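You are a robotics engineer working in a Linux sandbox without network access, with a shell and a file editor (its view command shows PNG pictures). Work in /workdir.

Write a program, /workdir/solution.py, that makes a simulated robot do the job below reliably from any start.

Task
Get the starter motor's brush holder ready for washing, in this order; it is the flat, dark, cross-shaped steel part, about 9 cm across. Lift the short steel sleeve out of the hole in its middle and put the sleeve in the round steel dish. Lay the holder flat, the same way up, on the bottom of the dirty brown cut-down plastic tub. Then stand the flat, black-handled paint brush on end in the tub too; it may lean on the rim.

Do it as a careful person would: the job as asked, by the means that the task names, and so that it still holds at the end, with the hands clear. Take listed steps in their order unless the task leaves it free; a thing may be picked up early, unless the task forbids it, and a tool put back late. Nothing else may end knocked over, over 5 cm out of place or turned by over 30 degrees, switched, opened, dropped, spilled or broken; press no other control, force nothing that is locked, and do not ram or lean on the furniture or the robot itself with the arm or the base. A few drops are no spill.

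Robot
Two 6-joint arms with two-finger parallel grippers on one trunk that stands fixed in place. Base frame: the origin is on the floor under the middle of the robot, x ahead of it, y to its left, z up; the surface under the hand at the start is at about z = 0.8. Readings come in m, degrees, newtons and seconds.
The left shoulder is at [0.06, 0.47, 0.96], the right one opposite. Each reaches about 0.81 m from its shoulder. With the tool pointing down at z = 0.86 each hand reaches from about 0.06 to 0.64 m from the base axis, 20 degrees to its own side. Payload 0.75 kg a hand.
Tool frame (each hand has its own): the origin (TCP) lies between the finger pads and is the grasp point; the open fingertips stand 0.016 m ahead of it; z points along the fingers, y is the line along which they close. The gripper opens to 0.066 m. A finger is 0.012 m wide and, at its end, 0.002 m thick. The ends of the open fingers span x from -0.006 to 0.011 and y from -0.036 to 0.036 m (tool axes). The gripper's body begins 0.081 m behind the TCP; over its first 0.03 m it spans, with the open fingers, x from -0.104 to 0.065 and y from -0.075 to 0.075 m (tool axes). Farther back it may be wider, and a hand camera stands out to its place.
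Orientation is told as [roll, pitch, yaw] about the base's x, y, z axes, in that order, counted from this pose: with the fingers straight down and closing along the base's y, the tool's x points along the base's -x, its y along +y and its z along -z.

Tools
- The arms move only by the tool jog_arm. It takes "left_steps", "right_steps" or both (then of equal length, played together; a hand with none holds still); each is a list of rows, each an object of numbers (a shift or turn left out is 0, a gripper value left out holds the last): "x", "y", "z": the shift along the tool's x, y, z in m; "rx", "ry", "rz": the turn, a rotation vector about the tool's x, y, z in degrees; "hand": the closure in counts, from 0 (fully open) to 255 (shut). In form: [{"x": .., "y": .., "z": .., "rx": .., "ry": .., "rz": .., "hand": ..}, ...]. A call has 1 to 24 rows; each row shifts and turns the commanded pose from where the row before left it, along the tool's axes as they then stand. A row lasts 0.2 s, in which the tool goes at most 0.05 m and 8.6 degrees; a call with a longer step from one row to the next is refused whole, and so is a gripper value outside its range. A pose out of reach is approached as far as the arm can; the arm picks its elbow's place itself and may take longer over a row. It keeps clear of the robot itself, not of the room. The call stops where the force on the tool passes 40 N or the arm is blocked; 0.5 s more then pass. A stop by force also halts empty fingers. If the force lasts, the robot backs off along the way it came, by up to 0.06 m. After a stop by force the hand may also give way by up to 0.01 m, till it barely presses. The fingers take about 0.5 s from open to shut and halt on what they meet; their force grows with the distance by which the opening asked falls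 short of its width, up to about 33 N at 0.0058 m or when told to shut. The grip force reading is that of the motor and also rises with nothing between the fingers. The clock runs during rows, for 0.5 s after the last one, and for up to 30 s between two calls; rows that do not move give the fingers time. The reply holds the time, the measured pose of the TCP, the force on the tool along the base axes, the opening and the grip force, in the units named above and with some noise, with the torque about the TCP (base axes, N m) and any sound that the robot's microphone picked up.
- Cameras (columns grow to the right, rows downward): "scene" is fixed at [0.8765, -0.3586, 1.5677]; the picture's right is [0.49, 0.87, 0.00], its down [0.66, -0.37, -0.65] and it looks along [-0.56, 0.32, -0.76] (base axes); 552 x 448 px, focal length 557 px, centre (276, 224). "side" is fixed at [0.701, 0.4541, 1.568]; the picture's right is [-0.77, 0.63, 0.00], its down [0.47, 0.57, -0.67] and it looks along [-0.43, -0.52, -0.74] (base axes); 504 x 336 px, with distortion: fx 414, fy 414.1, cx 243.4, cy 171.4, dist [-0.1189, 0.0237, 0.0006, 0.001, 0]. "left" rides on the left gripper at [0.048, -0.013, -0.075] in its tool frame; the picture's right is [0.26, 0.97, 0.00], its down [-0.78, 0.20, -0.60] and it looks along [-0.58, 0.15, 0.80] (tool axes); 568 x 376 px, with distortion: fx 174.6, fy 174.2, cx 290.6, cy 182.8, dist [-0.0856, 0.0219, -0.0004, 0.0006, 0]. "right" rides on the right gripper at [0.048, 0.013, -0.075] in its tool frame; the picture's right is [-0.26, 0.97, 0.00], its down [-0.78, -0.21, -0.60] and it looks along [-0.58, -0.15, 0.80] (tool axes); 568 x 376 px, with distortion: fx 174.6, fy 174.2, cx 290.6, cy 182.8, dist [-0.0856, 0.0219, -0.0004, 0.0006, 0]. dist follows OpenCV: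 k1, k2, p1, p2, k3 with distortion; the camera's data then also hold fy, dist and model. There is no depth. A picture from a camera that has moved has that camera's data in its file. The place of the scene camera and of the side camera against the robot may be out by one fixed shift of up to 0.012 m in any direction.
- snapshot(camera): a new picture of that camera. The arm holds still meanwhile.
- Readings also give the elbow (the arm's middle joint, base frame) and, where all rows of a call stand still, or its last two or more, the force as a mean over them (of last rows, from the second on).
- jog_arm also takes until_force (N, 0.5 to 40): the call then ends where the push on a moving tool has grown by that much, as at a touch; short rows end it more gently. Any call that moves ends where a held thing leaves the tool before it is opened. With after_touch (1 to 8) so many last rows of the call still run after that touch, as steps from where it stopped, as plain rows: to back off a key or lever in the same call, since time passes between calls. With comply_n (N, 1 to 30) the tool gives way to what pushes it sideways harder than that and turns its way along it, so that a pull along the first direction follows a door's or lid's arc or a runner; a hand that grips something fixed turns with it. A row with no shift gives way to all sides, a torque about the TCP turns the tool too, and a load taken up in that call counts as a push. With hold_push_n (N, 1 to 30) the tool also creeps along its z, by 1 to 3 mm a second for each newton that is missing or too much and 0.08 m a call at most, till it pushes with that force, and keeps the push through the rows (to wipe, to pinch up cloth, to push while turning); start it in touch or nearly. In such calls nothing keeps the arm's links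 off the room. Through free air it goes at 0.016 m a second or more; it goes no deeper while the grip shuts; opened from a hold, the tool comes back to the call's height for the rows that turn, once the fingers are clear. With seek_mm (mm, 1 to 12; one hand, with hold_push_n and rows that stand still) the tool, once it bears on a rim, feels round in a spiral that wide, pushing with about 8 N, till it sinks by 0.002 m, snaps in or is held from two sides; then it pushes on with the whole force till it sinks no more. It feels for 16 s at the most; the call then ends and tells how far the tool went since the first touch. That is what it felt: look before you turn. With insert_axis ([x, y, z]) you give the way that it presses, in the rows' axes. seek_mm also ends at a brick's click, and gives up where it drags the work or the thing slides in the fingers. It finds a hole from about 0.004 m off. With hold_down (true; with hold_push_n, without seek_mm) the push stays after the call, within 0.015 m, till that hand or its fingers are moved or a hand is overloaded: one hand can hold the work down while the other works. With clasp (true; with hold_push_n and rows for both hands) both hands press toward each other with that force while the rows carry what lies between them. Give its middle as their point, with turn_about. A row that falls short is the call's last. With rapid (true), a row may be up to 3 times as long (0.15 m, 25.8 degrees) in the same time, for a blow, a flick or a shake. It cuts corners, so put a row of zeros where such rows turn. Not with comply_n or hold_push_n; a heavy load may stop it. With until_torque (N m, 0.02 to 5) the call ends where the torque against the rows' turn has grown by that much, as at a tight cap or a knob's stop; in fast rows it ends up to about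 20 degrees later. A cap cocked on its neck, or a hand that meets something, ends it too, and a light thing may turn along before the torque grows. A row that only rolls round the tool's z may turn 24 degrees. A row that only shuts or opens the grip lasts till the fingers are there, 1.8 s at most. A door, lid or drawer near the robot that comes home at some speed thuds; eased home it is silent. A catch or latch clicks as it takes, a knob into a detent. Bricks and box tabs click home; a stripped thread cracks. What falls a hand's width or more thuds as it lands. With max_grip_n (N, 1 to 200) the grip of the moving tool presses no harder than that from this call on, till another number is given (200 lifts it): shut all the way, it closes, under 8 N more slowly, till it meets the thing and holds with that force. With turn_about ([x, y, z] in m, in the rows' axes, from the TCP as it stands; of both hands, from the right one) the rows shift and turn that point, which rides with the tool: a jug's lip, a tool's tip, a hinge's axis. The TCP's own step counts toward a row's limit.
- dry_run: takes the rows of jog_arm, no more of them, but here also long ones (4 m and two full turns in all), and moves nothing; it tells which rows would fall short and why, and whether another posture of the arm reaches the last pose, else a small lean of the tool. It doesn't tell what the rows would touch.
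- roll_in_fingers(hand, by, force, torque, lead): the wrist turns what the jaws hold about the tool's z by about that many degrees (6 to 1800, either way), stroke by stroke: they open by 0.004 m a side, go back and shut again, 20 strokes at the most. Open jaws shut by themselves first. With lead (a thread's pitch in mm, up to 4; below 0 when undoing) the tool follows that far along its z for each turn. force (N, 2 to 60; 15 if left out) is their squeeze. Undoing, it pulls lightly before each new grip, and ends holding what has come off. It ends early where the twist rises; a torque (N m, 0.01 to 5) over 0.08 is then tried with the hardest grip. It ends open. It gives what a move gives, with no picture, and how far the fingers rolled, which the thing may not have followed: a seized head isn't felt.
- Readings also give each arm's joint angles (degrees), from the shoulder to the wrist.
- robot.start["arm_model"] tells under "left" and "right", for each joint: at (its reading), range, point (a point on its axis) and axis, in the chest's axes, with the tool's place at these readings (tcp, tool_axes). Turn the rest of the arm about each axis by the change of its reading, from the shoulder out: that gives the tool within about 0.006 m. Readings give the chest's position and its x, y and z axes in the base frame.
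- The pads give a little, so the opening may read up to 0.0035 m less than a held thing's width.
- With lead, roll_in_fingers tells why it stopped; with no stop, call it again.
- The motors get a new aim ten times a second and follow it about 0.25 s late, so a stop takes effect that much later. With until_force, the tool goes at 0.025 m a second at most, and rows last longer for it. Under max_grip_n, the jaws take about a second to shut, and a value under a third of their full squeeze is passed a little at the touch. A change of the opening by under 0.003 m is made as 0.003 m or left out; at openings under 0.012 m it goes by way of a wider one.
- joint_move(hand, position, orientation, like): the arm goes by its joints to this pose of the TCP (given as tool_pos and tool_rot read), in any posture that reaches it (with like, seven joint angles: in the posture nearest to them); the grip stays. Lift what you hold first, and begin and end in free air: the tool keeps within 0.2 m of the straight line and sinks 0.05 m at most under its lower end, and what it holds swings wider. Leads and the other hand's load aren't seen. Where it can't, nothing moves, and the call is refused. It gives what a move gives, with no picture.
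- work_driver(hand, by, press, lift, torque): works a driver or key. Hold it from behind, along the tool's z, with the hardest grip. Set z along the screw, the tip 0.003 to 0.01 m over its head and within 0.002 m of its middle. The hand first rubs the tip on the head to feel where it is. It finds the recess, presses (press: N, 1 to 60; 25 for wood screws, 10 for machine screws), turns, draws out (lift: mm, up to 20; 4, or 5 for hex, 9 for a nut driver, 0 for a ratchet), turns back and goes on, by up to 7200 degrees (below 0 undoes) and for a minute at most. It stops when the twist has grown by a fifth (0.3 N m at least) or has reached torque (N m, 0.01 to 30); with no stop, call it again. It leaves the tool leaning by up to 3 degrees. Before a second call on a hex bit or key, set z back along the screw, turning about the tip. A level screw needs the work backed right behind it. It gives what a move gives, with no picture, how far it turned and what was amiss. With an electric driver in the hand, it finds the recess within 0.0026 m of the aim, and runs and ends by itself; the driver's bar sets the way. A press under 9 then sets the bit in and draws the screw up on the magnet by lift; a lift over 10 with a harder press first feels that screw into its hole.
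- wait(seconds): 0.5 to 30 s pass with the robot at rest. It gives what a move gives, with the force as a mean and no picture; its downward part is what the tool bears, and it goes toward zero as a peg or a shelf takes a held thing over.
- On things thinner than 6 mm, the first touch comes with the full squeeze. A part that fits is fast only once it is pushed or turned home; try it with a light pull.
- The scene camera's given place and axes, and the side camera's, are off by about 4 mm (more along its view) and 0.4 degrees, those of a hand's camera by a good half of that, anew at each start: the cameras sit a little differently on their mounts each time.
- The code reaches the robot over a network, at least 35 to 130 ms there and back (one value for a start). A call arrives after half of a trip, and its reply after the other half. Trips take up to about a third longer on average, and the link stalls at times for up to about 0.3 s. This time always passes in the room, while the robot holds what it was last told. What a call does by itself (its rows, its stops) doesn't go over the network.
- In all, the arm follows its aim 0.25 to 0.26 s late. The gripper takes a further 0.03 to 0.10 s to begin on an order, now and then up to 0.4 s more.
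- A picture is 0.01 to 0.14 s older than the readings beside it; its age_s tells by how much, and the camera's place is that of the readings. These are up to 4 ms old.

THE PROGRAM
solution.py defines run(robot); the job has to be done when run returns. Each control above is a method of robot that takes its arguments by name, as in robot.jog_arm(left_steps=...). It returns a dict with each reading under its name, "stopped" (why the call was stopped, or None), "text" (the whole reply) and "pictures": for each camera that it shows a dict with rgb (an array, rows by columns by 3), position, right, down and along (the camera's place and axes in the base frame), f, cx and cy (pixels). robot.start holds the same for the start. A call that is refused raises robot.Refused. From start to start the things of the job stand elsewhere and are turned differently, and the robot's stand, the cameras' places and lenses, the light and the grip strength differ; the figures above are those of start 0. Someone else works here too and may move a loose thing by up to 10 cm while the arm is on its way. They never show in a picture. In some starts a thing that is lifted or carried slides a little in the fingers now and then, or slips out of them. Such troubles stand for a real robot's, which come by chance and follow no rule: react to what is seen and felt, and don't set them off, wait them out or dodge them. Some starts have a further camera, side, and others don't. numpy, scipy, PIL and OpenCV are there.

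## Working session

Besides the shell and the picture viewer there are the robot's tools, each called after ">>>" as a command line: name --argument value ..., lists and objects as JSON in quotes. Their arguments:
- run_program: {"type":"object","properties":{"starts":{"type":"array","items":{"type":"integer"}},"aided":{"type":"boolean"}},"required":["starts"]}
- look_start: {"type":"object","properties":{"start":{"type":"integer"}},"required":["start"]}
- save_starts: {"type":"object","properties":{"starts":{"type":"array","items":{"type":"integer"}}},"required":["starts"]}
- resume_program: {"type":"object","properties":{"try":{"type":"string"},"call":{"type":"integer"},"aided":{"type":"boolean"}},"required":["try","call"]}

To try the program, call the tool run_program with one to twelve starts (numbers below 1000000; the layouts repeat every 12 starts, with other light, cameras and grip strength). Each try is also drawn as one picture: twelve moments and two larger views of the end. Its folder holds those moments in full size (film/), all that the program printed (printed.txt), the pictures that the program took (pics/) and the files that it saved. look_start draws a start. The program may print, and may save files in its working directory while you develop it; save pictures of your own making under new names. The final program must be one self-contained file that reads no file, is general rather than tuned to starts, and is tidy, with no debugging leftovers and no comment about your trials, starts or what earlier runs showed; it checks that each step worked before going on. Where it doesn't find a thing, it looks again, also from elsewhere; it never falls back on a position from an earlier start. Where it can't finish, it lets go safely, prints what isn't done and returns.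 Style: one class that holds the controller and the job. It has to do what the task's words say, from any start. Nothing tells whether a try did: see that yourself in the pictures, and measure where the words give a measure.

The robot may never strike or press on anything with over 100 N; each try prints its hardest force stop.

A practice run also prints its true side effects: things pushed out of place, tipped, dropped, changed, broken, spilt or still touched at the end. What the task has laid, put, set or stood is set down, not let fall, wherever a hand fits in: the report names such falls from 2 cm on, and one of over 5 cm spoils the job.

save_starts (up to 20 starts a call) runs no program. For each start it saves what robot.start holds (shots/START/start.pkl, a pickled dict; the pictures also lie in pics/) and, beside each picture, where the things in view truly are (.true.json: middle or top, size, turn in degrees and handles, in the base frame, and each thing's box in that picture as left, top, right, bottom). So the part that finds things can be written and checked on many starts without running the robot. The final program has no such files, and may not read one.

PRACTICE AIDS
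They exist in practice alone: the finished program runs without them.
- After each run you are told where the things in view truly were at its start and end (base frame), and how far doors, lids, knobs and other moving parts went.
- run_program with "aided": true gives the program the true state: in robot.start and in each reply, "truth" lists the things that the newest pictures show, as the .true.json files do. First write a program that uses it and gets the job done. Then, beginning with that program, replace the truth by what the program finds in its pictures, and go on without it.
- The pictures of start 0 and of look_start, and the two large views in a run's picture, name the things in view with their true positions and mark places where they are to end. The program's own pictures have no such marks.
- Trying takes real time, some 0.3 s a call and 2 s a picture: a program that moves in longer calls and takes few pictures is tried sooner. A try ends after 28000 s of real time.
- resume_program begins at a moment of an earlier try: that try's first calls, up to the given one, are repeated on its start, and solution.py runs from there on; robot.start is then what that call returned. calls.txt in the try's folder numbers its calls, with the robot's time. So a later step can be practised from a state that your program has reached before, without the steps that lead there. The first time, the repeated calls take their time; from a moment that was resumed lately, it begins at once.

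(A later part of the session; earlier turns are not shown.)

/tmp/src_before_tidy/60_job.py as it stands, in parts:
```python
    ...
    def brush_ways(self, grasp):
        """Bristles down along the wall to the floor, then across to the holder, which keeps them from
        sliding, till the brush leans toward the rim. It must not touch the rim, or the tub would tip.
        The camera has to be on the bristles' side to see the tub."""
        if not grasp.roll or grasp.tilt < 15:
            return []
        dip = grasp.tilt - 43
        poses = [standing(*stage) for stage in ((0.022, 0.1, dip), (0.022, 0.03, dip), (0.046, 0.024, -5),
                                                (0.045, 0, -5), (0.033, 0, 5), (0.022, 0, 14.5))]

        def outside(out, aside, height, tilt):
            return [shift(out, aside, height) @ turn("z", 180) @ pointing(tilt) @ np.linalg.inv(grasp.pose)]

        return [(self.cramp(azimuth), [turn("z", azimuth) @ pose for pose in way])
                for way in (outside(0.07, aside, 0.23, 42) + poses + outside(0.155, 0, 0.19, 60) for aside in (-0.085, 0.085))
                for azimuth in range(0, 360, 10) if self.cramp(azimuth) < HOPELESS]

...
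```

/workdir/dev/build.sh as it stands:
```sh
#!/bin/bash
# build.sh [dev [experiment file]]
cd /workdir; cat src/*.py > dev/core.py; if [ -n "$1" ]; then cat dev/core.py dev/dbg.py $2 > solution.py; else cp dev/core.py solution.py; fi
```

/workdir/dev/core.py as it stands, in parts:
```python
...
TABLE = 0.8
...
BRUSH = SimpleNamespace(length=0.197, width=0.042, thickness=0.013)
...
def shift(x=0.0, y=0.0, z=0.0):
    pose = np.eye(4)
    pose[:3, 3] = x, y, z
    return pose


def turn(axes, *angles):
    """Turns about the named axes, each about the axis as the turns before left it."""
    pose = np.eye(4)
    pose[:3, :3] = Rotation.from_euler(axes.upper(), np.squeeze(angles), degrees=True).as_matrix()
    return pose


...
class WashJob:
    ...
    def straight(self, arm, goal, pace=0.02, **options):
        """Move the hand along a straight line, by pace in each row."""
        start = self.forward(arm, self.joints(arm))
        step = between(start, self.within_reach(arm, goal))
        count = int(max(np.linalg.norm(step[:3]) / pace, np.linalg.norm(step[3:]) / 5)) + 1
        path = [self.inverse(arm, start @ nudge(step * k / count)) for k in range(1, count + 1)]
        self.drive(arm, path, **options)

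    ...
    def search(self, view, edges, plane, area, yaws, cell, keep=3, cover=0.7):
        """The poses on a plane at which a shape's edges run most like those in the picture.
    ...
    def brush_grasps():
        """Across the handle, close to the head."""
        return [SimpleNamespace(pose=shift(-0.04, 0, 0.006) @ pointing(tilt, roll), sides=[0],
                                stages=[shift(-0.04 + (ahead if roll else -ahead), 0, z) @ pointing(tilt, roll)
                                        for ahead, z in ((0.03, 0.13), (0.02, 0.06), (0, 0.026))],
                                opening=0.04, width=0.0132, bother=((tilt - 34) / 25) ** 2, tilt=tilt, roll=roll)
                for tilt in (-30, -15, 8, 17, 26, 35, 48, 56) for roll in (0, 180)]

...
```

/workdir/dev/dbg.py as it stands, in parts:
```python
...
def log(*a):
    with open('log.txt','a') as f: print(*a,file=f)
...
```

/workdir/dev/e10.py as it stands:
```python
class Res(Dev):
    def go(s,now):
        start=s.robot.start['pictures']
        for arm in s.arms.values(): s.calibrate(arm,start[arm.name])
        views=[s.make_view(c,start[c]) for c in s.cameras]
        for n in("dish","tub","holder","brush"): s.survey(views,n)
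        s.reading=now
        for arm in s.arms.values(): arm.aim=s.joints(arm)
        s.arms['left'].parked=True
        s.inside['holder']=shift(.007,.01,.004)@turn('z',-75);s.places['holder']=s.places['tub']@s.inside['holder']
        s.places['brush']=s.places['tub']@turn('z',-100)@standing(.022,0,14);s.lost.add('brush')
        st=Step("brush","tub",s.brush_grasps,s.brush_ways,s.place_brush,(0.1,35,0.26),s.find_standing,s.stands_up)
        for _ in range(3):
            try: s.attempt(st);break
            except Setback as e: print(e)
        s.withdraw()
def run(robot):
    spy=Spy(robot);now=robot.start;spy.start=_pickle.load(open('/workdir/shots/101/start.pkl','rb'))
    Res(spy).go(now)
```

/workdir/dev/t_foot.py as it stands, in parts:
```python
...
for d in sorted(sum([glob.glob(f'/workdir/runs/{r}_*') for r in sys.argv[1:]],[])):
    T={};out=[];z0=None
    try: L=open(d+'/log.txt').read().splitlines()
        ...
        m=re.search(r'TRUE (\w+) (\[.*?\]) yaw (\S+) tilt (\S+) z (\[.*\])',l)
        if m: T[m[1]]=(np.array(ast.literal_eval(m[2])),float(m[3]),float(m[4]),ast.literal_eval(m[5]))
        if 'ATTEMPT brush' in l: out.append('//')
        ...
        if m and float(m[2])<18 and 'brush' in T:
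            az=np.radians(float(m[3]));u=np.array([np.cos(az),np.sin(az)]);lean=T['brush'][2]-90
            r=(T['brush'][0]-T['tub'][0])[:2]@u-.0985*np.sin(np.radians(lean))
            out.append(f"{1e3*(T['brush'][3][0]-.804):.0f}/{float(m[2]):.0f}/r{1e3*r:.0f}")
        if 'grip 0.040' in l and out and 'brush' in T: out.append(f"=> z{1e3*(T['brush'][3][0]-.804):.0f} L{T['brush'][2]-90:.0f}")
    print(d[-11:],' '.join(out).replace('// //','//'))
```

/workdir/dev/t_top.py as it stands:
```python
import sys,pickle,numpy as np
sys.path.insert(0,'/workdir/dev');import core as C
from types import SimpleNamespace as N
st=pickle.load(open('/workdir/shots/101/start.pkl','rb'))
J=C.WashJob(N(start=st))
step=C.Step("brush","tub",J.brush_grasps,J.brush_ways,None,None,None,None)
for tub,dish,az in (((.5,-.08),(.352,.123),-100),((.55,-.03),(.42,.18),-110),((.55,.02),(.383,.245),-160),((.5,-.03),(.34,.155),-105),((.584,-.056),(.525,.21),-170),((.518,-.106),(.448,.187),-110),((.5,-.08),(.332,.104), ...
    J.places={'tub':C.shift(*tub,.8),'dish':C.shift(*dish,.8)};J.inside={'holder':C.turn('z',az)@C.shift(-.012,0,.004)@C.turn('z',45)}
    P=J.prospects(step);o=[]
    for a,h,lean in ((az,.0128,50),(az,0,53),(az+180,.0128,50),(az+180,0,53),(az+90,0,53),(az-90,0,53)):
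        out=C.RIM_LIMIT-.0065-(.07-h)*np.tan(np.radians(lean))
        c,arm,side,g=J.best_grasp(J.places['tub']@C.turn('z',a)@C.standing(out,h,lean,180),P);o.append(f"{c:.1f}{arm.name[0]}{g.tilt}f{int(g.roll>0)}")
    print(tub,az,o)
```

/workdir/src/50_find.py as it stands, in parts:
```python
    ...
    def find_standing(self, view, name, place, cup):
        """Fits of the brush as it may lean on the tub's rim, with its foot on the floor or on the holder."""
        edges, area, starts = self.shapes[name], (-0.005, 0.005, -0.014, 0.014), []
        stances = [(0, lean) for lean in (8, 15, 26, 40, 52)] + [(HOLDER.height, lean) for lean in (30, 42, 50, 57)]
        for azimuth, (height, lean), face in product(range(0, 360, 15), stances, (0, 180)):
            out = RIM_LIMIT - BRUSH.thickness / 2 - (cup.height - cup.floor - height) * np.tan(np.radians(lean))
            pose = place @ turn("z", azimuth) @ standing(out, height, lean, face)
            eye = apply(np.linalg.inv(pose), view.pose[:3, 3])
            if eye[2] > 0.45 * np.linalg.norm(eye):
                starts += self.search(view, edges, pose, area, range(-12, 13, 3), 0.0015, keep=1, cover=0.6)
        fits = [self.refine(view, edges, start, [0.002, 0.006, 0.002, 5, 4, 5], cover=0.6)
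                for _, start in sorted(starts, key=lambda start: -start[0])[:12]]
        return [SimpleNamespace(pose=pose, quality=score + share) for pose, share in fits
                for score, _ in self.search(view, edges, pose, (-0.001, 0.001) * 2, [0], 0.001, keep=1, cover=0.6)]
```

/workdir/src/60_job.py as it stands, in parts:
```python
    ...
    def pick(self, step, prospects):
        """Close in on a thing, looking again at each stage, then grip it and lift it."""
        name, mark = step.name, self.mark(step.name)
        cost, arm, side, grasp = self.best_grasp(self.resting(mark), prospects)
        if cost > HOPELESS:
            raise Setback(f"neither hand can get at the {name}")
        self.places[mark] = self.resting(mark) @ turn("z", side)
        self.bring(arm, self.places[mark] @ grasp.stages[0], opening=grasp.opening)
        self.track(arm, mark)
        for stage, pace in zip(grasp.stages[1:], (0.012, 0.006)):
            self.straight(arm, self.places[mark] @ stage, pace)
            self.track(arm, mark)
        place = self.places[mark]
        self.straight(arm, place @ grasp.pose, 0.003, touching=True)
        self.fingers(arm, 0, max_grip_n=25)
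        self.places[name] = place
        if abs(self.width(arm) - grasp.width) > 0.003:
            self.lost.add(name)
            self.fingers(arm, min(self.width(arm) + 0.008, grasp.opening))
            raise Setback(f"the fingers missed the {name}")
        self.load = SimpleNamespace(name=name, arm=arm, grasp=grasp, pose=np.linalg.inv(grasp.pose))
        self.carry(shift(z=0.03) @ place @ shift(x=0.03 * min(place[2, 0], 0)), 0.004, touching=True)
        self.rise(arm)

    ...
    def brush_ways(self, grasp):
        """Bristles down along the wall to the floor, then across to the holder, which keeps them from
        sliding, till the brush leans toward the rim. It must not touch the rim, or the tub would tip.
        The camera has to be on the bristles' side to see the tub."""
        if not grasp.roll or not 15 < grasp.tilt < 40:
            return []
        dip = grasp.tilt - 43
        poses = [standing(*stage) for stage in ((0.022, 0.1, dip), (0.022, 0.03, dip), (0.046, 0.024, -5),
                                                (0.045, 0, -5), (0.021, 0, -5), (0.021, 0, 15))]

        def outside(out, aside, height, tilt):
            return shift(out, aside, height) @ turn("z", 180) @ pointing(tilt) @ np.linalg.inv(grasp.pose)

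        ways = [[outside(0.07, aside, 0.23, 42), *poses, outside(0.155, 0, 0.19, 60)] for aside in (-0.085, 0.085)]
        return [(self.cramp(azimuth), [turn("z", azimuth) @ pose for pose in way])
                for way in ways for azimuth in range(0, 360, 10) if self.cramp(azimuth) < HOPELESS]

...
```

```bash
cd /workdir && python - <<'E'
def sub(f,a,b):
    p='src/'+f;s=open(p).read();assert s.count(a)==1,(f,a,s.count(a));open(p,'w').write(s.replace(a,b))
sub('60_job.py','for tilt in (-30, -15, 8, 17, 26, 35, 48, 56) for roll','for tilt in (-15, 8, 17, 26, 35, 48) for roll')
E
dev/build.sh dev; python dev/t_top.py; cp dev/core.py /tmp/core_keep.py
sed -i 's/shift(-0.04 + (ahead if roll else -ahead), 0, z) @ pointing/shift(-0.04 + (ahead if roll else -ahead), 0, 0) @ turn("y", -25 * (tilt > 40) + 20 * (tilt < 0)) @ shift(z=z) @ turn("y", 25 * (tilt > 40) - 20 * (tilt < 0)) @ pointing/' dev/core.py; echo; python dev/t_top.py; cp /tmp/core_keep.py dev/core.py
```

```text
(0.5, -0.08) -100 ['10.4r48f0', '10.0r48f0', '5.2r8f0', '1.7r17f1', '1.8r17f1', '10.6r48f0']
(0.55, -0.03) -110 ['23.2r48f0', '21.7r48f0', '8.2r-15f0', '8.2r-15f0', '15.6l-15f0', '31.2r48f0']
(0.55, 0.02) -160 ['38.3l48f0', '35.1l48f0', '16.7r-15f0', '13.8r-15f0', '8.3l-15f0', '24.5l48f0']
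(0.5, -0.03) -105 ['13.8r48f0', '13.0r48f0', '7.9r-15f0', '6.1r8f0', '8.5r-15f1', '16.8r48f0']
(0.584, -0.056) -170 ['27.3r48f0', '25.6r48f0', '8.6r-15f0', '8.4r-15f0', '25.2l-15f0', '18.9r-15f1']
(0.518, -0.106) -110 ['10.0r48f0', '5.5r48f0', '2.2r17f1', '1.5r17f1', '1.6r17f1', '10.7r48f0']
(0.5, -0.08) 170 ['11.1r48f0', '10.6r48f0', '5.5r8f1', '1.8r17f1', '10.0r48f0', '1.7r17f1']

(0.5, -0.08) -100 ['5.0r48f0', '4.8r48f0', '5.2r8f0', '1.7r17f1', '1.8r17f1', '5.4r48f0']
(0.55, -0.03) -110 ['14.9r48f0', '13.3r48f0', '8.2r-15f0', '8.3r-15f0', '15.6l-15f0', '24.5l48f0']
(0.55, 0.02) -160 ['24.2r48f0', '21.8r48f0', '16.8r-15f0', '13.8r-15f0', '8.4l-15f0', '14.6l48f0']
(0.5, -0.03) -105 ['10.6r48f0', '5.8r48f0', '7.9r-15f0', '6.1r8f0', '8.5r-15f0', '14.6r48f0']
(0.584, -0.056) -170 ['17.0r48f0', '15.6r48f0', '8.6r-15f0', '8.4r-15f0', '25.2l-15f0', '18.9r-15f0']
(0.518, -0.106) -110 ['4.7r48f0', '4.6r48f0', '2.2r17f1', '1.5r17f1', '1.6r17f1', '10.0r48f1']
(0.5, -0.08) 170 ['10.1r48f1', '5.4r48f0', '5.5r8f1', '1.8r17f1', '4.8r48f0', '1.7r17f1']
```

```bash
cd /workdir && python - <<'E'
def sub(f,a,b):
    p='src/'+f;s=open(p).read();assert s.count(a)==1,(f,a,s.count(a));open(p,'w').write(s.replace(a,b))
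sub('60_job.py','for tilt in (-15, 8, 17, 26, 35, 48) for roll in (0, 180)]','for tilt, roll in [*product((-15, 8, 17, 26, 35), (0, 180)), (48, 0)]]')
sub('60_job.py','if not grasp.roll or not 15 < grasp.tilt < 40:','if not grasp.roll or grasp.tilt < 15:')
sub('50_find.py','''        return [SimpleNamespace(pose=pose, quality=score + share) for pose, share in fits
''','''        flip = shift(z=BRUSH.thickness) @ turn("x", 180)        # both faces are alike; the upper one is the top
        return [SimpleNamespace(pose=pose @ flip if pose[2, 2] < 0 else pose, quality=score + share)
                for pose, share in fits
''')
E
dev/build.sh dev dev/e10.py
```

```text
(no output)
```

>>> resume_program --try "021_start101" --call 79 --aided true

```text
start 101: the program ran to its end; ended at 323 s after 65 calls; force stops 0; side effects: none; picture: runs/026_start101/film.png
truly, at the start (base frame, m): keeper sleeve middle [0.36, -0.1, 0.809], turned -90.0 degrees; dish top [0.352, 0.123, 0.814], turned -78.0 degrees; brush holder middle [0.36, -0.1, 0.806], turned -90.0 degrees; wash tub top [0.5, -0.08, 0.804], turned -90.0 degrees; paint brush middle [0.441, -0.352, 0.806], turned 62.0 degrees; cut-down tub middle [0.5, -0.08, 0.837], turned -90.0 degrees; steel parts dish middle [0.352, 0.123, 0.821], turned -78.0 degrees; taped carton middle [0.655, -0.037, 0.818], turned -89.0 degrees
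truly, at the end (base frame, m): keeper sleeve middle [0.349, 0.123, 0.823], turned -78.0 degrees; dish top [0.352, 0.123, 0.814], turned -78.0 degrees; brush holder middle [0.505, -0.056, 0.81], turned -68.0 degrees; wash tub top [0.499, -0.07, 0.804], turned -79.0 degrees; paint brush middle [0.492, -0.117, 0.901], turned 73.0 degrees; cut-down tub middle [0.499, -0.07, 0.837], turned -79.0 degrees; steel parts dish middle [0.352, 0.123, 0.821], turned -78.0 degrees; tester switch middle [0.618, 0.432, 0.824], turned to -17.9 degrees (shut -18.0, open 18.0); carbon brush middle [0.628, -0.358, 0.811], turned -80.0 degrees; scrap of emery cloth middle [0.612, -0.265, 0.806], its own corners [[0.596, -0.222, 0.805], [0.592, -0.307, 0.807], [0.629, -0.308, 0.806], [0.632, -0.224, 0.807]], 94% lying open; carbon brush middle [0.64, -0.322, 0.811], turned 10.0 degrees
truly, parts that move: shift fork turns from 0 (shut) to 22 (open) degrees: -0 at the start, -0 to -0 on the way, -0 at the end; centre plate turns from 0 (shut) to 360 (open) degrees: 0 at the start, 0 to 0 on the way, 0 at the end; drive pinion slides from 0 (shut) to 15 (open) mm: -0 at the start, -0 to -0 on the way, -0 at the end; tester switch turns from -18 (shut) to 18 (open) degrees: -17.9 at the start, -17.9 to -17.9 on the way, -17.9 at the end; spring coil slides from 0 (shut) to 5 (open) mm: 0 at the start, 0 to 0 on the way, 0 at the end; spray trigger turns from 0 (shut) to 16 (open) degrees: -0 at the start, -0 to -0 on the way, -0 at the end
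the brush has to be taken in another grasp
the right arm was stopped: stopped in row 2 (right hand): the held thing left the tool; the commanded pose is now the measured one
```

```bash
cd /workdir && d=$(ls -d runs/* | tail -1); echo $d; grep -E "STANDING|PLAN|SETBACK|PLACED|grip|TRUE brush|find brush r0" $d/log.txt | cut -c1-130 | head -24; python dev/t_foot.py $(basename $d | cut -c1-3)
```

```text
runs/026_start101
         TRUE brush [0.486, -0.126, 0.88] yaw 78.0 tilt 139 z [0.81, 0.951]
   STANDING lean 15.7 q 0.72 centre [ 23.8 -40.4 107.6]
   STANDING lean 56.0 q 0.86 centre [ -0.3 -43.9  69.5]
   STANDING lean 46.1 q 1.46 centre [-13.8 -50.7  79.7]
   PLACED brush False
PLAN brush right side 0 tilt 48 flip 0 pick 0.95 place inf
      find brush r0.03 1.31 [ 492.9 -117.7  865. ] yaw 76.5 slope 45.5 next [] 0.2s
      find brush r0.14 1.31 [ 492.8 -117.8  865.3] yaw 76.5 slope 45.5 next [1.05, 0.93] 0.6s
      find brush r0.03 1.34 [ 485.4 -126.9  881.9] yaw 77.9 slope 45.3 next [] 0.2s
      find brush r0.14 1.30 [ 485.4 -126.9  882.1] yaw 77.9 slope 45.3 next [1.02, 0.96] 0.5s
      find brush r0.03 1.20 [ 485.8 -127.9  876.3] yaw 77.3 slope 45.6 next [] 0.2s
      find brush r0.14 1.10 [ 485.  -129.7  880.8] yaw 77.1 slope 45.0 next [1.04, 1.04] 0.5s
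         TRUE brush [0.489, -0.126, 0.881] yaw 79.0 tilt 140 z [0.813, 0.949]
 15 grip 0.000 r t215 at [ 482. -151.  915.] err [1.2 0.4 2.5] [ 0.3 -0.3  0. ] q [ 39.  31.  70.  -3.  71. -45.] F [3.3, 2.9, 0.2
         TRUE brush [0.486, -0.144, 0.922] yaw 75.0 tilt 134 z [0.846, 0.998]
         TRUE brush [0.486, -0.143, 0.967] yaw 74.0 tilt 135 z [0.891, 1.043]
         TRUE brush [0.358, -0.148, 0.868] yaw 120.0 tilt 173 z [0.851, 0.885]
         TRUE brush [0.359, -0.146, 0.809] yaw 120.0 tilt 177 z [0.8, 0.818]
         TRUE brush [0.361, -0.146, 0.805] yaw 121.0 tilt 179 z [0.798, 0.813]
 21 grip 0.040 r t232 at [ 387. -183.  818.] err [2.2 0.3 2.4] [ 0.6  0.2 -0. ] q [  20.   33.  102.   54.   65. -133.] F [10.9, 3
SETBACK the brush has to be taken in another grasp
PLAN brush right side 0 tilt 35 flip 1 pick 0.02 place 0.42
      find brush r0.03 1.47 [ 363.8 -134.4  781.8] yaw 120.1 slope 0.0 next [] 0.2s
      find brush r0.03 1.56 [ 361.6 -139.4  787.2] yaw 120.0 slope 0.2 next [] 0.2s
26_start101 // => z-6 L89 // 3/-7/r17 0/-10/r17 0/-11/r17 3/-7/r15 3/-6/r1 0/-10/r-1 2/-10/r67 2/-11/r67 -1/-13/r68 => z-1 L-12
```

```bash
cd /workdir && grep -n "" runs/026_start101/log.txt | tail -78 | grep -v "find \|look " | cut -c1-165 | sed -E 's/ q \[[^]]*\]//' | head -62
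```

```text
77: 30 straight r t251 at [ 386. -174.  810.] err [ 5.5  0.3 14.7] [-1.7 -0.3 -1. ] F [0.4, -0.4, 4.6] w 0.04 
78:         TRUE brush [0.363, -0.144, 0.805] yaw 124.0 tilt 179 z [0.798, 0.813]
79: 32 grip 0.000 r t254 at [ 387. -174.  815.] err [1.2 0.2 4.6] [-0.5 -0.2 -0.3] F [-5.2, -2.4, -1.3] w 0.0 stopped in row 2 (rig
80:SETBACK the right arm was stopped: stopped in row 2 (right hand): the held thing left the tool; the commanded pose is now the measured one
81:ATTEMPT brush
82: 33 straight r t256 at [ 385. -174.  864.] err [-2.8 -0.2 -5.9] [0.2 0.2 0.9] F [-1.3, -0.1, -9.7] w 0.0 
83:PLAN brush right side 0 tilt 35 flip 1 pick 0.02 place 0.42
84: 34 swing    r t259 at [ 365. -147.  924.] err [-0.9  1.2 -6.4] [0.2 0.2 0.7] F [-1.2, -1.0, -9.1] w 0.04 
87: 36 straight r t261 at [ 377. -148.  847.] err [-0.1  2.9  4.2] [-0.7  0.3 -0.2] F [-13.5, -6.4, 2.8] w 0.04 
90: 38 straight r t264 at [ 385. -172.  816.] err [-0.4 -0.1  1.2] [-0.5  0.1  0.2] F [1.1, 1.2, 4.2] w 0.04 
93: 40 straight r t267 at [ 386. -172.  805.] err [ 2.   0.3 10.6] [-0.7  0.3 -0.8] F [0.8, -4.9, 18.6] w 0.0385 
94: 42 grip 0.000 r t271 at [ 387. -172.  805.] err [0.4 0.2 0.1] [-0.2  0.1 -0.1] F [6.5, 3.4, -0.4] w 0.0132 
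95:         TRUE brush [0.361, -0.144, 0.822] yaw 124.0 tilt 178 z [0.814, 0.83]
96: 43 straight r t273 at [ 383. -172.  822.] err [-0.9 -0.  -2.6] [0.  0.2 0.3] F [4.0, 1.0, -8.1] w 0.0132 
97:         TRUE brush [0.36, -0.145, 0.865] yaw 123.0 tilt 178 z [0.857, 0.873]
98: 44 straight r t275 at [ 382. -172.  866.] err [-1.4  0.  -4.1] [0.1 0.1 0.4] F [-1.7, -1.3, -9.1] w 0.0132 
99:         TRUE brush [0.392, -0.134, 0.982] yaw -115.0 tilt 107 z [0.885, 1.08]
100: 45 swing    r t280 at [ 399. -123. 1022.] err [-1.4 -1.2 -6. ] [-0.2  0.6  0.4] F [4.0, 0.4, -6.0] w 0.0132 
103:   NOTE foot r 147.1 z 79.3 az -146 lean -16.4 | centre err [ 1.3  0.1 -4.6] lean err -33.4
104:         TRUE brush [0.496, -0.087, 1.011] yaw -91.0 tilt 99 z [0.912, 1.11]
105: 47 straight r t284 at [ 499.  -82. 1053.] err [-1.1 -1.  -1.1] [ 0.2  0.5 -0.5] F [-18.5, -9.3, -7.3] w 0.0132 
106:         TRUE brush [0.497, -0.084, 0.941] yaw -94.0 tilt 98 z [0.842, 1.039]
107: 48 straight r t286 at [501. -80. 982.] err [-2.2 -1.3 -2.6] [0.1 0.4 0.1] F [3.6, 1.3, 6.5] w 0.0132 
110:   NOTE foot r 19.3 z 29.4 az -106 lean -5.1 | centre err [ 1.5 -3.1 -9.5] lean err -13.1
111:         TRUE holder [0.507, -0.067, 0.81] yaw -77.0 tilt 0 z [0.804, 0.817]
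112:         TRUE brush [0.492, -0.109, 0.934] yaw -92.0 tilt 98 z [0.835, 1.033]
113:         TRUE tub [0.5, -0.08, 0.837] yaw -86.0 tilt 0 z [0.8, 0.874]
114: 50 straight r t290 at [ 496. -106.  975.] err [-0.4  1.4 -2.3] [-0.1 -0.2  0.3] F [18.5, 11.0, -1.7] w 0.0132 
115:   NOTE foot r 44.1 z 21.7 az -102 lean -4.8 | centre err [  0.8  -6.2 -10.1] lean err -12.8
116:         TRUE brush [0.492, -0.108, 0.906] yaw -92.0 tilt 97 z [0.807, 1.005]
117: 51 straight r t292 at [ 496. -105.  946.] err [-2.2  1.4 -1.8] [-0.5 -0.1  0.1] F [3.8, 2.0, 5.5] w 0.0132 
118:   NOTE foot r 43.7 z -6.7 az -105 lean -4.9 | centre err [ -1.1  -6.1 -10.5] lean err -11.9
119:         TRUE brush [0.492, -0.108, 0.902] yaw -93.0 tilt 97 z [0.804, 1.001]
120: 52 straight r t294 at [ 496. -106.  942.] err [-1.8  1.2 -0.6] [-0.4 -0.2  0.1] F [-2.4, -1.8, 3.8] w 0.0132 
121:   NOTE foot r 43.6 z -10.5 az -104 lean -4.8 | centre err [ -0.9  -6.2 -10.4] lean err -11.8
122: 53 straight r t295 at [ 498. -105.  942.] err [-0.1  2.   4.2] [ 0.1 -0.7  0.2] F [2.2, 1.8, 7.7] w 0.0132 
123:   NOTE foot r 41.2 z -10.9 az -102 lean -4.3 | centre err [  0.9  -5.1 -10.7] lean err -11.3
124:         TRUE brush [0.493, -0.108, 0.905] yaw -96.0 tilt 98 z [0.807, 1.004]
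125: 54 straight r t297 at [ 497. -106.  945.] err [-0.4  0.8 -4.6] [-0.2 -0.2  0.3] F [-0.5, 1.2, -9.6] w 0.0132 
126:   NOTE foot r 43.5 z -7.4 az -103 lean -4.8 | centre err [ -0.7  -6.4 -10.2] lean err -12.8
127:         TRUE holder [0.507, -0.058, 0.81] yaw -73.0 tilt 0 z [0.804, 0.817]
128:         TRUE brush [0.497, -0.087, 0.906] yaw -97.0 tilt 99 z [0.807, 1.004]
129:         TRUE tub [0.501, -0.071, 0.837] yaw -83.0 tilt 0 z [0.8, 0.874]
130: 55 straight r t299 at [502. -83. 946.] err [-0.6 -0.1 -2.3] [-0.4  0.2  0.2] F [-15.6, -10.2, -0.3] w 0.0132 
131:   NOTE foot r 21.6 z -6.0 az -106 lean -5.2 | centre err [  0.2   3.9 -10. ] lean err -14.2
132:         TRUE brush [0.497, -0.085, 0.902] yaw -98.0 tilt 99 z [0.804, 1.0]
133: 56 straight r t301 at [503. -82. 942.] err [-0.   1.3  0.7] [-0.2 -0.4  0.4] F [4.5, 3.3, 6.9] w 0.0132 
134:   NOTE foot r 18.7 z -10.1 az -106 lean -4.6 | centre err [ 1.   3.7 -9.9] lean err -13.6
135:         TRUE brush [0.493, -0.117, 0.904] yaw 76.0 tilt 78 z [0.806, 1.002]
136: 57 straight r t305 at [ 496. -130.  939.] err [ 2.4  0.2 -1.2] [0.2 0.  0.1] F [1.4, 2.5, 4.4] w 0.0132 
137:   NOTE foot r 20.3 z -10.2 az -95 lean 15.0 | centre err [  1.7   0.8 -15. ] lean err 27.0
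138:         TRUE holder [0.506, -0.056, 0.81] yaw -69.0 tilt 0 z [0.804, 0.817]
139: 58 straight r t306 at [ 495. -130.  938.] err [1.6 0.1 1.9] [ 0.3 -0.2 -0.3] F [7.3, 4.4, 2.0] w 0.0132 
140:   NOTE foot r 19.9 z -10.8 az -95 lean 15.2 | centre err [  1.1   0.8 -15.7] lean err 27.2
141:         TRUE brush [0.492, -0.117, 0.901] yaw 75.0 tilt 78 z [0.803, 0.999]
142:         TRUE tub [0.499, -0.07, 0.837] yaw -79.0 tilt 0 z [0.8, 0.874]
143: 59 straight r t308 at [ 495. -131.  935.] err [ 1.4 -0.4  4. ] [ 0.7 -0.7  0.1] F [-9.2, -3.0, 8.0] w 0.0132 
144:   NOTE foot r 19.3 z -13.4 az -96 lean 15.7 | centre err [ -0.3   1.7 -15.5] lean err 27.7
145: 61 grip 0.040 r t312 at [ 496. -130.  937.] err [0.8 0.5 1.6] [ 0.1 -0.4  0.1] F [-0.6, -1.0, -0.2] w 0.0403 
146: 62 straight r t314 at [ 486. -185.  956.] err [ 2.5  0.2 -1.6] [ 0.4 -0.4  0.3] F [14.6, 5.4, -6.9] w 0.0403 
147: 63 straight r t316 at [ 473. -226.  991.] err [ 0.3 -0.1 -0.9] [-0.  -0.   0.3] F [-1.1, 1.5, -8.8] w 0.0403 
150:   STANDING lean 13.1 q 1.44 centre [ -8.6 -45.3 102.5]
```

```bash
cd /workdir && sed -n '70,76p;84,92p' runs/026_start101/log.txt | cut -c1-110; for d in runs/019_* runs/020_* runs/022_*; do grep -E "straight|grip 0.000" $d/log.txt | grep -B1 -E "grip 0.000.* w 0.013" | grep straight | sed -E 's/.*at (\[[^]]*\]) err (\[[^]]*\]).*F (\[[^]]*\]).*/\2/' | awk '{gsub(/[][]/,"");printf "%s ", $3}'; done; echo; grep cal runs/026_start101/log.txt runs/022_start101/log.txt
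```

```text
      find brush r0.03 1.47 [ 363.8 -134.4  781.8] yaw 120.1 slope 0.0 next [] 0.2s
 26 straight r t244 at [ 377. -151.  857.] err [ 3.3  0.3 14.8] [-1.6 -0.2 -0.9] q [ 29.  26. 100.  41.  61.  
 27 look right
      find brush r0.03 1.56 [ 361.6 -139.4  787.2] yaw 120.0 slope 0.2 next [] 0.2s
 28 straight r t247 at [ 387. -172.  829.] err [ 5.2  1.6 16.4] [-1.9  0.2 -0.8] q [ 26.  28. 101.  42.  59.  
 29 look right
      find brush r0.03 1.43 [ 360.7 -139.4  789.9] yaw 119.9 slope 0.3 next [] 0.2s
 34 swing    r t259 at [ 365. -147.  924.] err [-0.9  1.2 -6.4] [0.2 0.2 0.7] q [30. 19. 96. 38. 70. 76.] F [-
 35 look right
      find brush r0.03 1.53 [ 366.6 -134.   783.3] yaw 123.1 slope 0.0 next [] 0.2s
 36 straight r t261 at [ 377. -148.  847.] err [-0.1  2.9  4.2] [-0.7  0.3 -0.2] q [29. 28. 97. 40. 63. 64.] F
 37 look right
      find brush r0.03 1.52 [ 363.6 -138.3  788.9] yaw 123.0 slope 0.1 next [] 0.2s
 38 straight r t264 at [ 385. -172.  816.] err [-0.4 -0.1  1.2] [-0.5  0.1  0.2] q [26. 32. 99. 41. 61. 59.] F
 39 look right
      find brush r0.03 1.47 [ 362.6 -138.7  788.5] yaw 122.9 slope 0.2 next [] 0.2s
2.9 1.3 13.2 0.8 9.6 3.1 2.6 2.2 3. 1.6 0.8 0.2 3.5 1.9 1.6 12.9 3.3 4.1 1.5 0.7 1.5 1.8 
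runs/026_start101/log.txt:cal left [-1.5  0.7  0.6 -0.1 -0.  -0. ]
runs/026_start101/log.txt:cal right [ 1.3  1.9  0.9 -0.1  0.  -0.1]
runs/022_start101/log.txt:cal left [-1.5  0.7  0.6 -0.1 -0.  -0. ]
runs/022_start101/log.txt:cal right [ 1.3  1.9  0.9 -0.1  0.  -0.1]
```

```bash
cd /workdir && for d in runs/019_start8[02] runs/020_start82; do echo $d; awk '/ATTEMPT brush/{p=1} p' $d/log.txt | grep -E "PLAN|find brush|straight|grip|TRUE brush" | sed -E 's/ q \[[^]]*\]//; s/next.*//' | cut -c1-125 | head -11; done
```

```text
runs/019_start80
PLAN brush right side 0 tilt 17 flip 1 pick 0.28 place 2.17
      find brush r0.03 0.77/0.93 [ 466.2 -264.9  796. ] yaw -172.8 slope 0.0 
 51 straight r t106 at [ 487. -263.  854.] err [ 1.1 -0.8 -1.9] [-0.4 -0.2  0.2] F [5.2, 1.6, 5.0] w 0.0396 
      find brush r0.03 0.79/0.99 [ 467.9 -267.7  795. ] yaw -173.2 slope 0.2 
 53 straight r t109 at [ 507. -260.  821.] err [-0.3  2.6  0. ] [-0.1 -0.1 -0.4] F [-21.7, -9.4, 1.9] w 0.0396 
      find brush r0.03 0.77/0.91 [ 468.4 -269.1  797.3] yaw -173.2 slope 0.1 
 55 straight r t111 at [ 508. -262.  804.] err [-0.2  2.   0.8] [-0.5  0.   0. ] F [6.0, 2.9, 7.6] w 0.0396 
         TRUE brush [0.469, -0.266, 0.808] yaw -173.0 tilt 1 z [0.8, 0.816]
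 57 grip 0.000 r t116 at [ 509. -262.  805.] err [0.8 0.8 1.3] [-0.2 -0.2 -0. ] F [-6.1, -2.1, 0.2] w 0.0133 
         TRUE brush [0.47, -0.269, 0.836] yaw -173.0 tilt 2 z [0.828, 0.845]
 58 straight r t118 at [ 510. -264.  834.] err [1.8 0.1 0.6] [-0.1 -0.5 -0.2] F [-1.7, -1.4, -9.5] w 0.0133 
runs/019_start82
PLAN brush right side 0 tilt 17 flip 1 pick 1.56 place 0.46
      find brush r0.03 0.75/0.93 [ 414.1 -270.   798. ] yaw 26.1 slope 0.0 
 52 straight r t111 at [ 394. -277.  859.] err [-2.4  2.1  0.8] [  0.4   0.2 -11.4] F [1.8, 1.0, 6.9] w 0.0398 
      find brush r0.03 0.78/0.92 [ 414.7 -282.1  792.7] yaw 24.9 slope 0.1 
 54 straight r t114 at [ 379. -297.  819.] err [0.4 1.7 0.1] [  0.2   0.3 -12.5] F [2.2, 3.0, 7.4] w 0.0398 
      find brush r0.03 0.79/0.94 [ 420.6 -289.2  795. ] yaw 24.2 slope 0.2 
 56 straight r t117 at [ 383. -303.  804.] err [-1.4  2.6  3.1] [  0.2   0.2 -11.8] F [-3.2, 1.5, 16.9] w 0.0401 
         TRUE brush [0.411, -0.263, 0.808] yaw 44.0 tilt 6 z [0.797, 0.82]
 58 grip 0.000 r t121 at [ 382. -302.  805.] err [-0.9  1.   0.4] [ 0.1  0.  -0.2] F [0.0, 1.1, -0.1] w 0.0134 
         TRUE brush [0.412, -0.27, 0.832] yaw 42.0 tilt 6 z [0.822, 0.843]
 59 straight r t123 at [ 381. -306.  829.] err [-3.5  0.  -2.3] [ -0.   -0.5 -10.6] F [-2.9, 0.6, -11.3] w 0.0134 
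runs/020_start82
PLAN brush right side 0 tilt 17 flip 1 pick 1.56 place 1.09
      find brush r0.03 0.75/0.94 [ 413.9 -270.6  798.2] yaw 26.1 slope 0.0 
 57 straight r t123 at [ 394. -279.  858.] err [-2.5  0.6  0. ] [  0.2   0.1 -11.9] F [1.4, 0.5, 6.5] w 0.0404 
      find brush r0.03 0.77/0.94 [ 415.1 -282.4  793.4] yaw 24.8 slope 0.1 
 59 straight r t126 at [ 378. -297.  821.] err [-0.4  2.4  1.8] [  0.4  -0.2 -12.5] F [2.5, 1.6, 6.3] w 0.0404 
      find brush r0.03 0.80/0.95 [ 420.  -288.9  794.5] yaw 24.2 slope 0.2 
 61 straight r t128 at [ 381. -303.  804.] err [-2.4  2.1  3.3] [  0.4   0.1 -11.8] F [-1.9, -2.8, 21.5] w 0.0406 
         TRUE brush [0.412, -0.262, 0.808] yaw 44.0 tilt 6 z [0.797, 0.819]
 63 grip 0.000 r t132 at [ 381. -302.  804.] err [-0.6  0.9  0.5] [ 0.3  0.1 -0.4] F [3.8, 1.6, -0.3] w 0.0131 
         TRUE brush [0.414, -0.268, 0.833] yaw 42.0 tilt 6 z [0.822, 0.844]
 64 straight r t134 at [ 381. -306.  829.] err [-2.7 -0.6 -1.6] [  0.3   0.  -10.6] F [0.3, 0.3, -11.6] w 0.0131 
```

```bash
cd /workdir && for d in runs/019_start79 runs/019_start81; do echo $d; awk '/ATTEMPT brush/{p=1} p' $d/log.txt | grep -E "PLAN|find brush|straight|grip|TRUE brush" | sed -E 's/ q \[[^]]*\]//; s/next.*//' | cut -c1-125 | head -9; done
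```

```text
runs/019_start79
PLAN brush right side 0 tilt 35 flip 1 pick 0.02 place 0.42
      find brush r0.03 0.67/0.97 [ 362.8 -270.5  775.9] yaw -82.7 slope 0.0 
 48 straight r t100 at [ 361. -250.  837.] err [0.4 0.4 0.9] [ 0.1 -0.5  0.5] F [1.9, 2.4, 5.7] w 0.04 
      find brush r0.03 0.65/0.81 [ 365.3 -277.   780.6] yaw -83.7 slope 0.2 
 50 straight r t102 at [ 362. -237.  808.] err [0.9 0.5 1.2] [ 0.3 -0.1 -0.1] F [-7.3, -11.5, 3.5] w 0.04 
      find brush r0.03 0.77/0.81 [ 365.8 -281.4  781.1] yaw -83.9 slope 0.3 
 52 straight r t105 at [ 365. -239.  800.] err [ 3.1  2.9 13.2] [ 0.8 -0.2 -0.1] F [-3.2, 4.1, 23.7] w 0.0407 
         TRUE brush [0.379, -0.275, 0.807] yaw -81.0 tilt 1 z [0.8, 0.814]
 54 grip 0.000 r t110 at [ 366. -238.  801.] err [1.4 0.3 0.9] [ 0.2  0.1 -0. ] F [-3.2, -2.2, 0.0] w 0.0133 
runs/019_start81
PLAN brush right side 0 tilt 35 flip 1 pick 0.03 place 0.50
      find brush r0.03 0.57/0.95 [ 426.6 -305.7  778.4] yaw -50.3 slope 0.0 
 50 straight r t102 at [ 410. -292.  838.] err [-4.1 -1.8 -0.9] [ 0.1 -0.6 -0.4] F [-7.7, -9.8, 3.7] w 0.0396 
      find brush r0.03 0.67/0.87 [ 425.4 -317.3  782.1] yaw -50.4 slope 0.2 
 52 straight r t105 at [ 400. -287.  808.] err [-0.3 -0.4 -0.2] [ 0.2 -0.1 -0.1] F [1.8, 1.6, 5.4] w 0.0396 
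      find brush r0.03 0.71/0.74 [ 424.3 -321.   784.9] yaw -50.7 slope 0.1 
 54 straight r t107 at [ 400. -287.  800.] err [1.3 2.7 9.6] [ 0.9 -0.   0.4] F [-7.1, -1.8, 20.1] w 0.0384 
         TRUE brush [0.435, -0.304, 0.807] yaw -42.0 tilt 1 z [0.8, 0.815]
 56 grip 0.000 r t112 at [ 401. -289.  801.] err [ 1.  -1.3  0.6] [-0.2 -0.1  0.1] F [-0.1, -0.9, 0.7] w 0.0133 
```

```bash
cd /workdir && python - <<'E'
import glob,re
R={}
for d in sorted(glob.glob('runs/01[679]_*')+glob.glob('runs/02[02]_*')):
    z=None;h=None
    for l in open(d+'/log.txt'):
        m=re.search(r'find (holder|brush) r0\.\d+ \S+ \[\s*\S+\s+\S+\s+(\S+?)\s*\]',l)
        if m: z=float(m[2])
        m=re.search(r'grip 0.000 .*? at \[\s*\S+\s+\S+\s+(\S+?)\s*\].* w (\S+)',l)
        if m and z<830:
            w=float(m[2]);k='sleeve' if w>.025 else 'holder' if w>.015 else 'brush'
            R.setdefault(k,[]).append((round(z),round(float(m[1]))))
for k,v in R.items(): print(k,' '.join(f'{a-800}:{b-800}' for a,b in sorted(v)))
E
```

```text
sleeve -6:4 -4:6 -4:7 -4:7 -4:9 -4:9 -4:11 -3:5 -3:6 -2:8 -2:8 -2:8 -2:8 -2:9 -2:9 -2:9 -2:10 -2:13 -1:10 0:10 0:11 0:11 1:11 1:12 1:12 1:12 2:11 2:12 2:12 2:12 2:17 3:13 3:15 3:15 4:14 4:14 4:15 4:16
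holder -5:0 -5:0 -5:0 -4:2 -4:2 -3:5 -2:3 -2:4 -2:5 -2:7 -1:3 -1:3 -1:3 -1:4 0:4 0:4 0:5 0:5 0:6 0:6 0:6 0:7 0:7 0:7 1:5 1:6 1:6 1:6 1:7 1:7 1:7 1:7 1:10 2:6 2:7 2:7 2:7 2:8 2:8 2:8 2:8 2:9 2:9 2:9 2:9
brush -20:1 -19:0 -19:1 -15:1 -13:2 -12:0 -9:0 -9:0 -8:0 -6:2 -6:4 -6:4 -6:5 -5:4 -5:5 -5:5 -5:5 -4:3 -4:3 -4:4 -4:4 -4:4 -3:4 -3:5 -3:9 -2:7 -2:7 -2:10 -1:8 -1:8 -1:10 0:7 0:7 0:8 0:8 1:8 1:8 1:8 1:9 2:9 2:9 2:10 2:11 3:9 9:16
```

```bash
cd /workdir && python - <<'E'
def sub(f,a,b):
    p='src/'+f;s=open(p).read();assert s.count(a)==1,(f,a,s.count(a));open(p,'w').write(s.replace(a,b))
sub('60_job.py','''        place = self.places[mark]
        self.straight(arm, place @ grasp.pose''','''        place = self.places[mark].copy()
        place[2, 3] = max(place[2, 3], TABLE - 0.007)       # a thing seen lower than this is seen wrongly
        self.straight(arm, place @ grasp.pose''')
s=open('dev/t_foot.py').read()
s=s.replace("az=np.radians(float(m[3]));u=np.array([np.cos(az),np.sin(az)]);lean=T['brush'][2]-90","az=np.radians(float(m[3]));u=np.array([np.cos(az),np.sin(az)]);y=np.radians(T['brush'][1]);lean=(T['brush'][2]-90)*-np.sign(u@[np.cos(y),np.sin(y)]);lean*=1 if FL else -1")
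s=s.replace("if m: T[m[1]]=","if m and m[1]=='brush' and ast.literal_eval(m[5])[1]<.83: FL=float(m[4])<90\n        if m: T[m[1]]=").replace("T={};out=[]","FL=True;T={};out=[]")
s=s.replace("""{1e3*r:.0f}")""","""{1e3*r:.0f}"+(f"L{lean:.0f}" if float(m[4])>10 else ''))""").replace("L{T['brush'][2]-90:.0f}","L{abs(T['brush'][2]-90):.0f}")
open('dev/t_foot.py','w').write(s)
E
python dev/t_foot.py 026 022; dev/build.sh dev
```

```text
22_start101 // 3/-4/r25 0/-8/r24 0/-8/r24 4/-3/r22 8/-1/r26 6/-3/r25 9/1/r32 12/4/r18L14 4/-4/r19L15 => z0 L19
26_start101 // => z-6 L89 // 3/-7/r17 0/-10/r17 0/-11/r17 3/-7/r15 3/-6/r1 0/-10/r-1 2/-10/r26L12 2/-11/r26L12 -1/-13/r27L12 => z-1 L12
```

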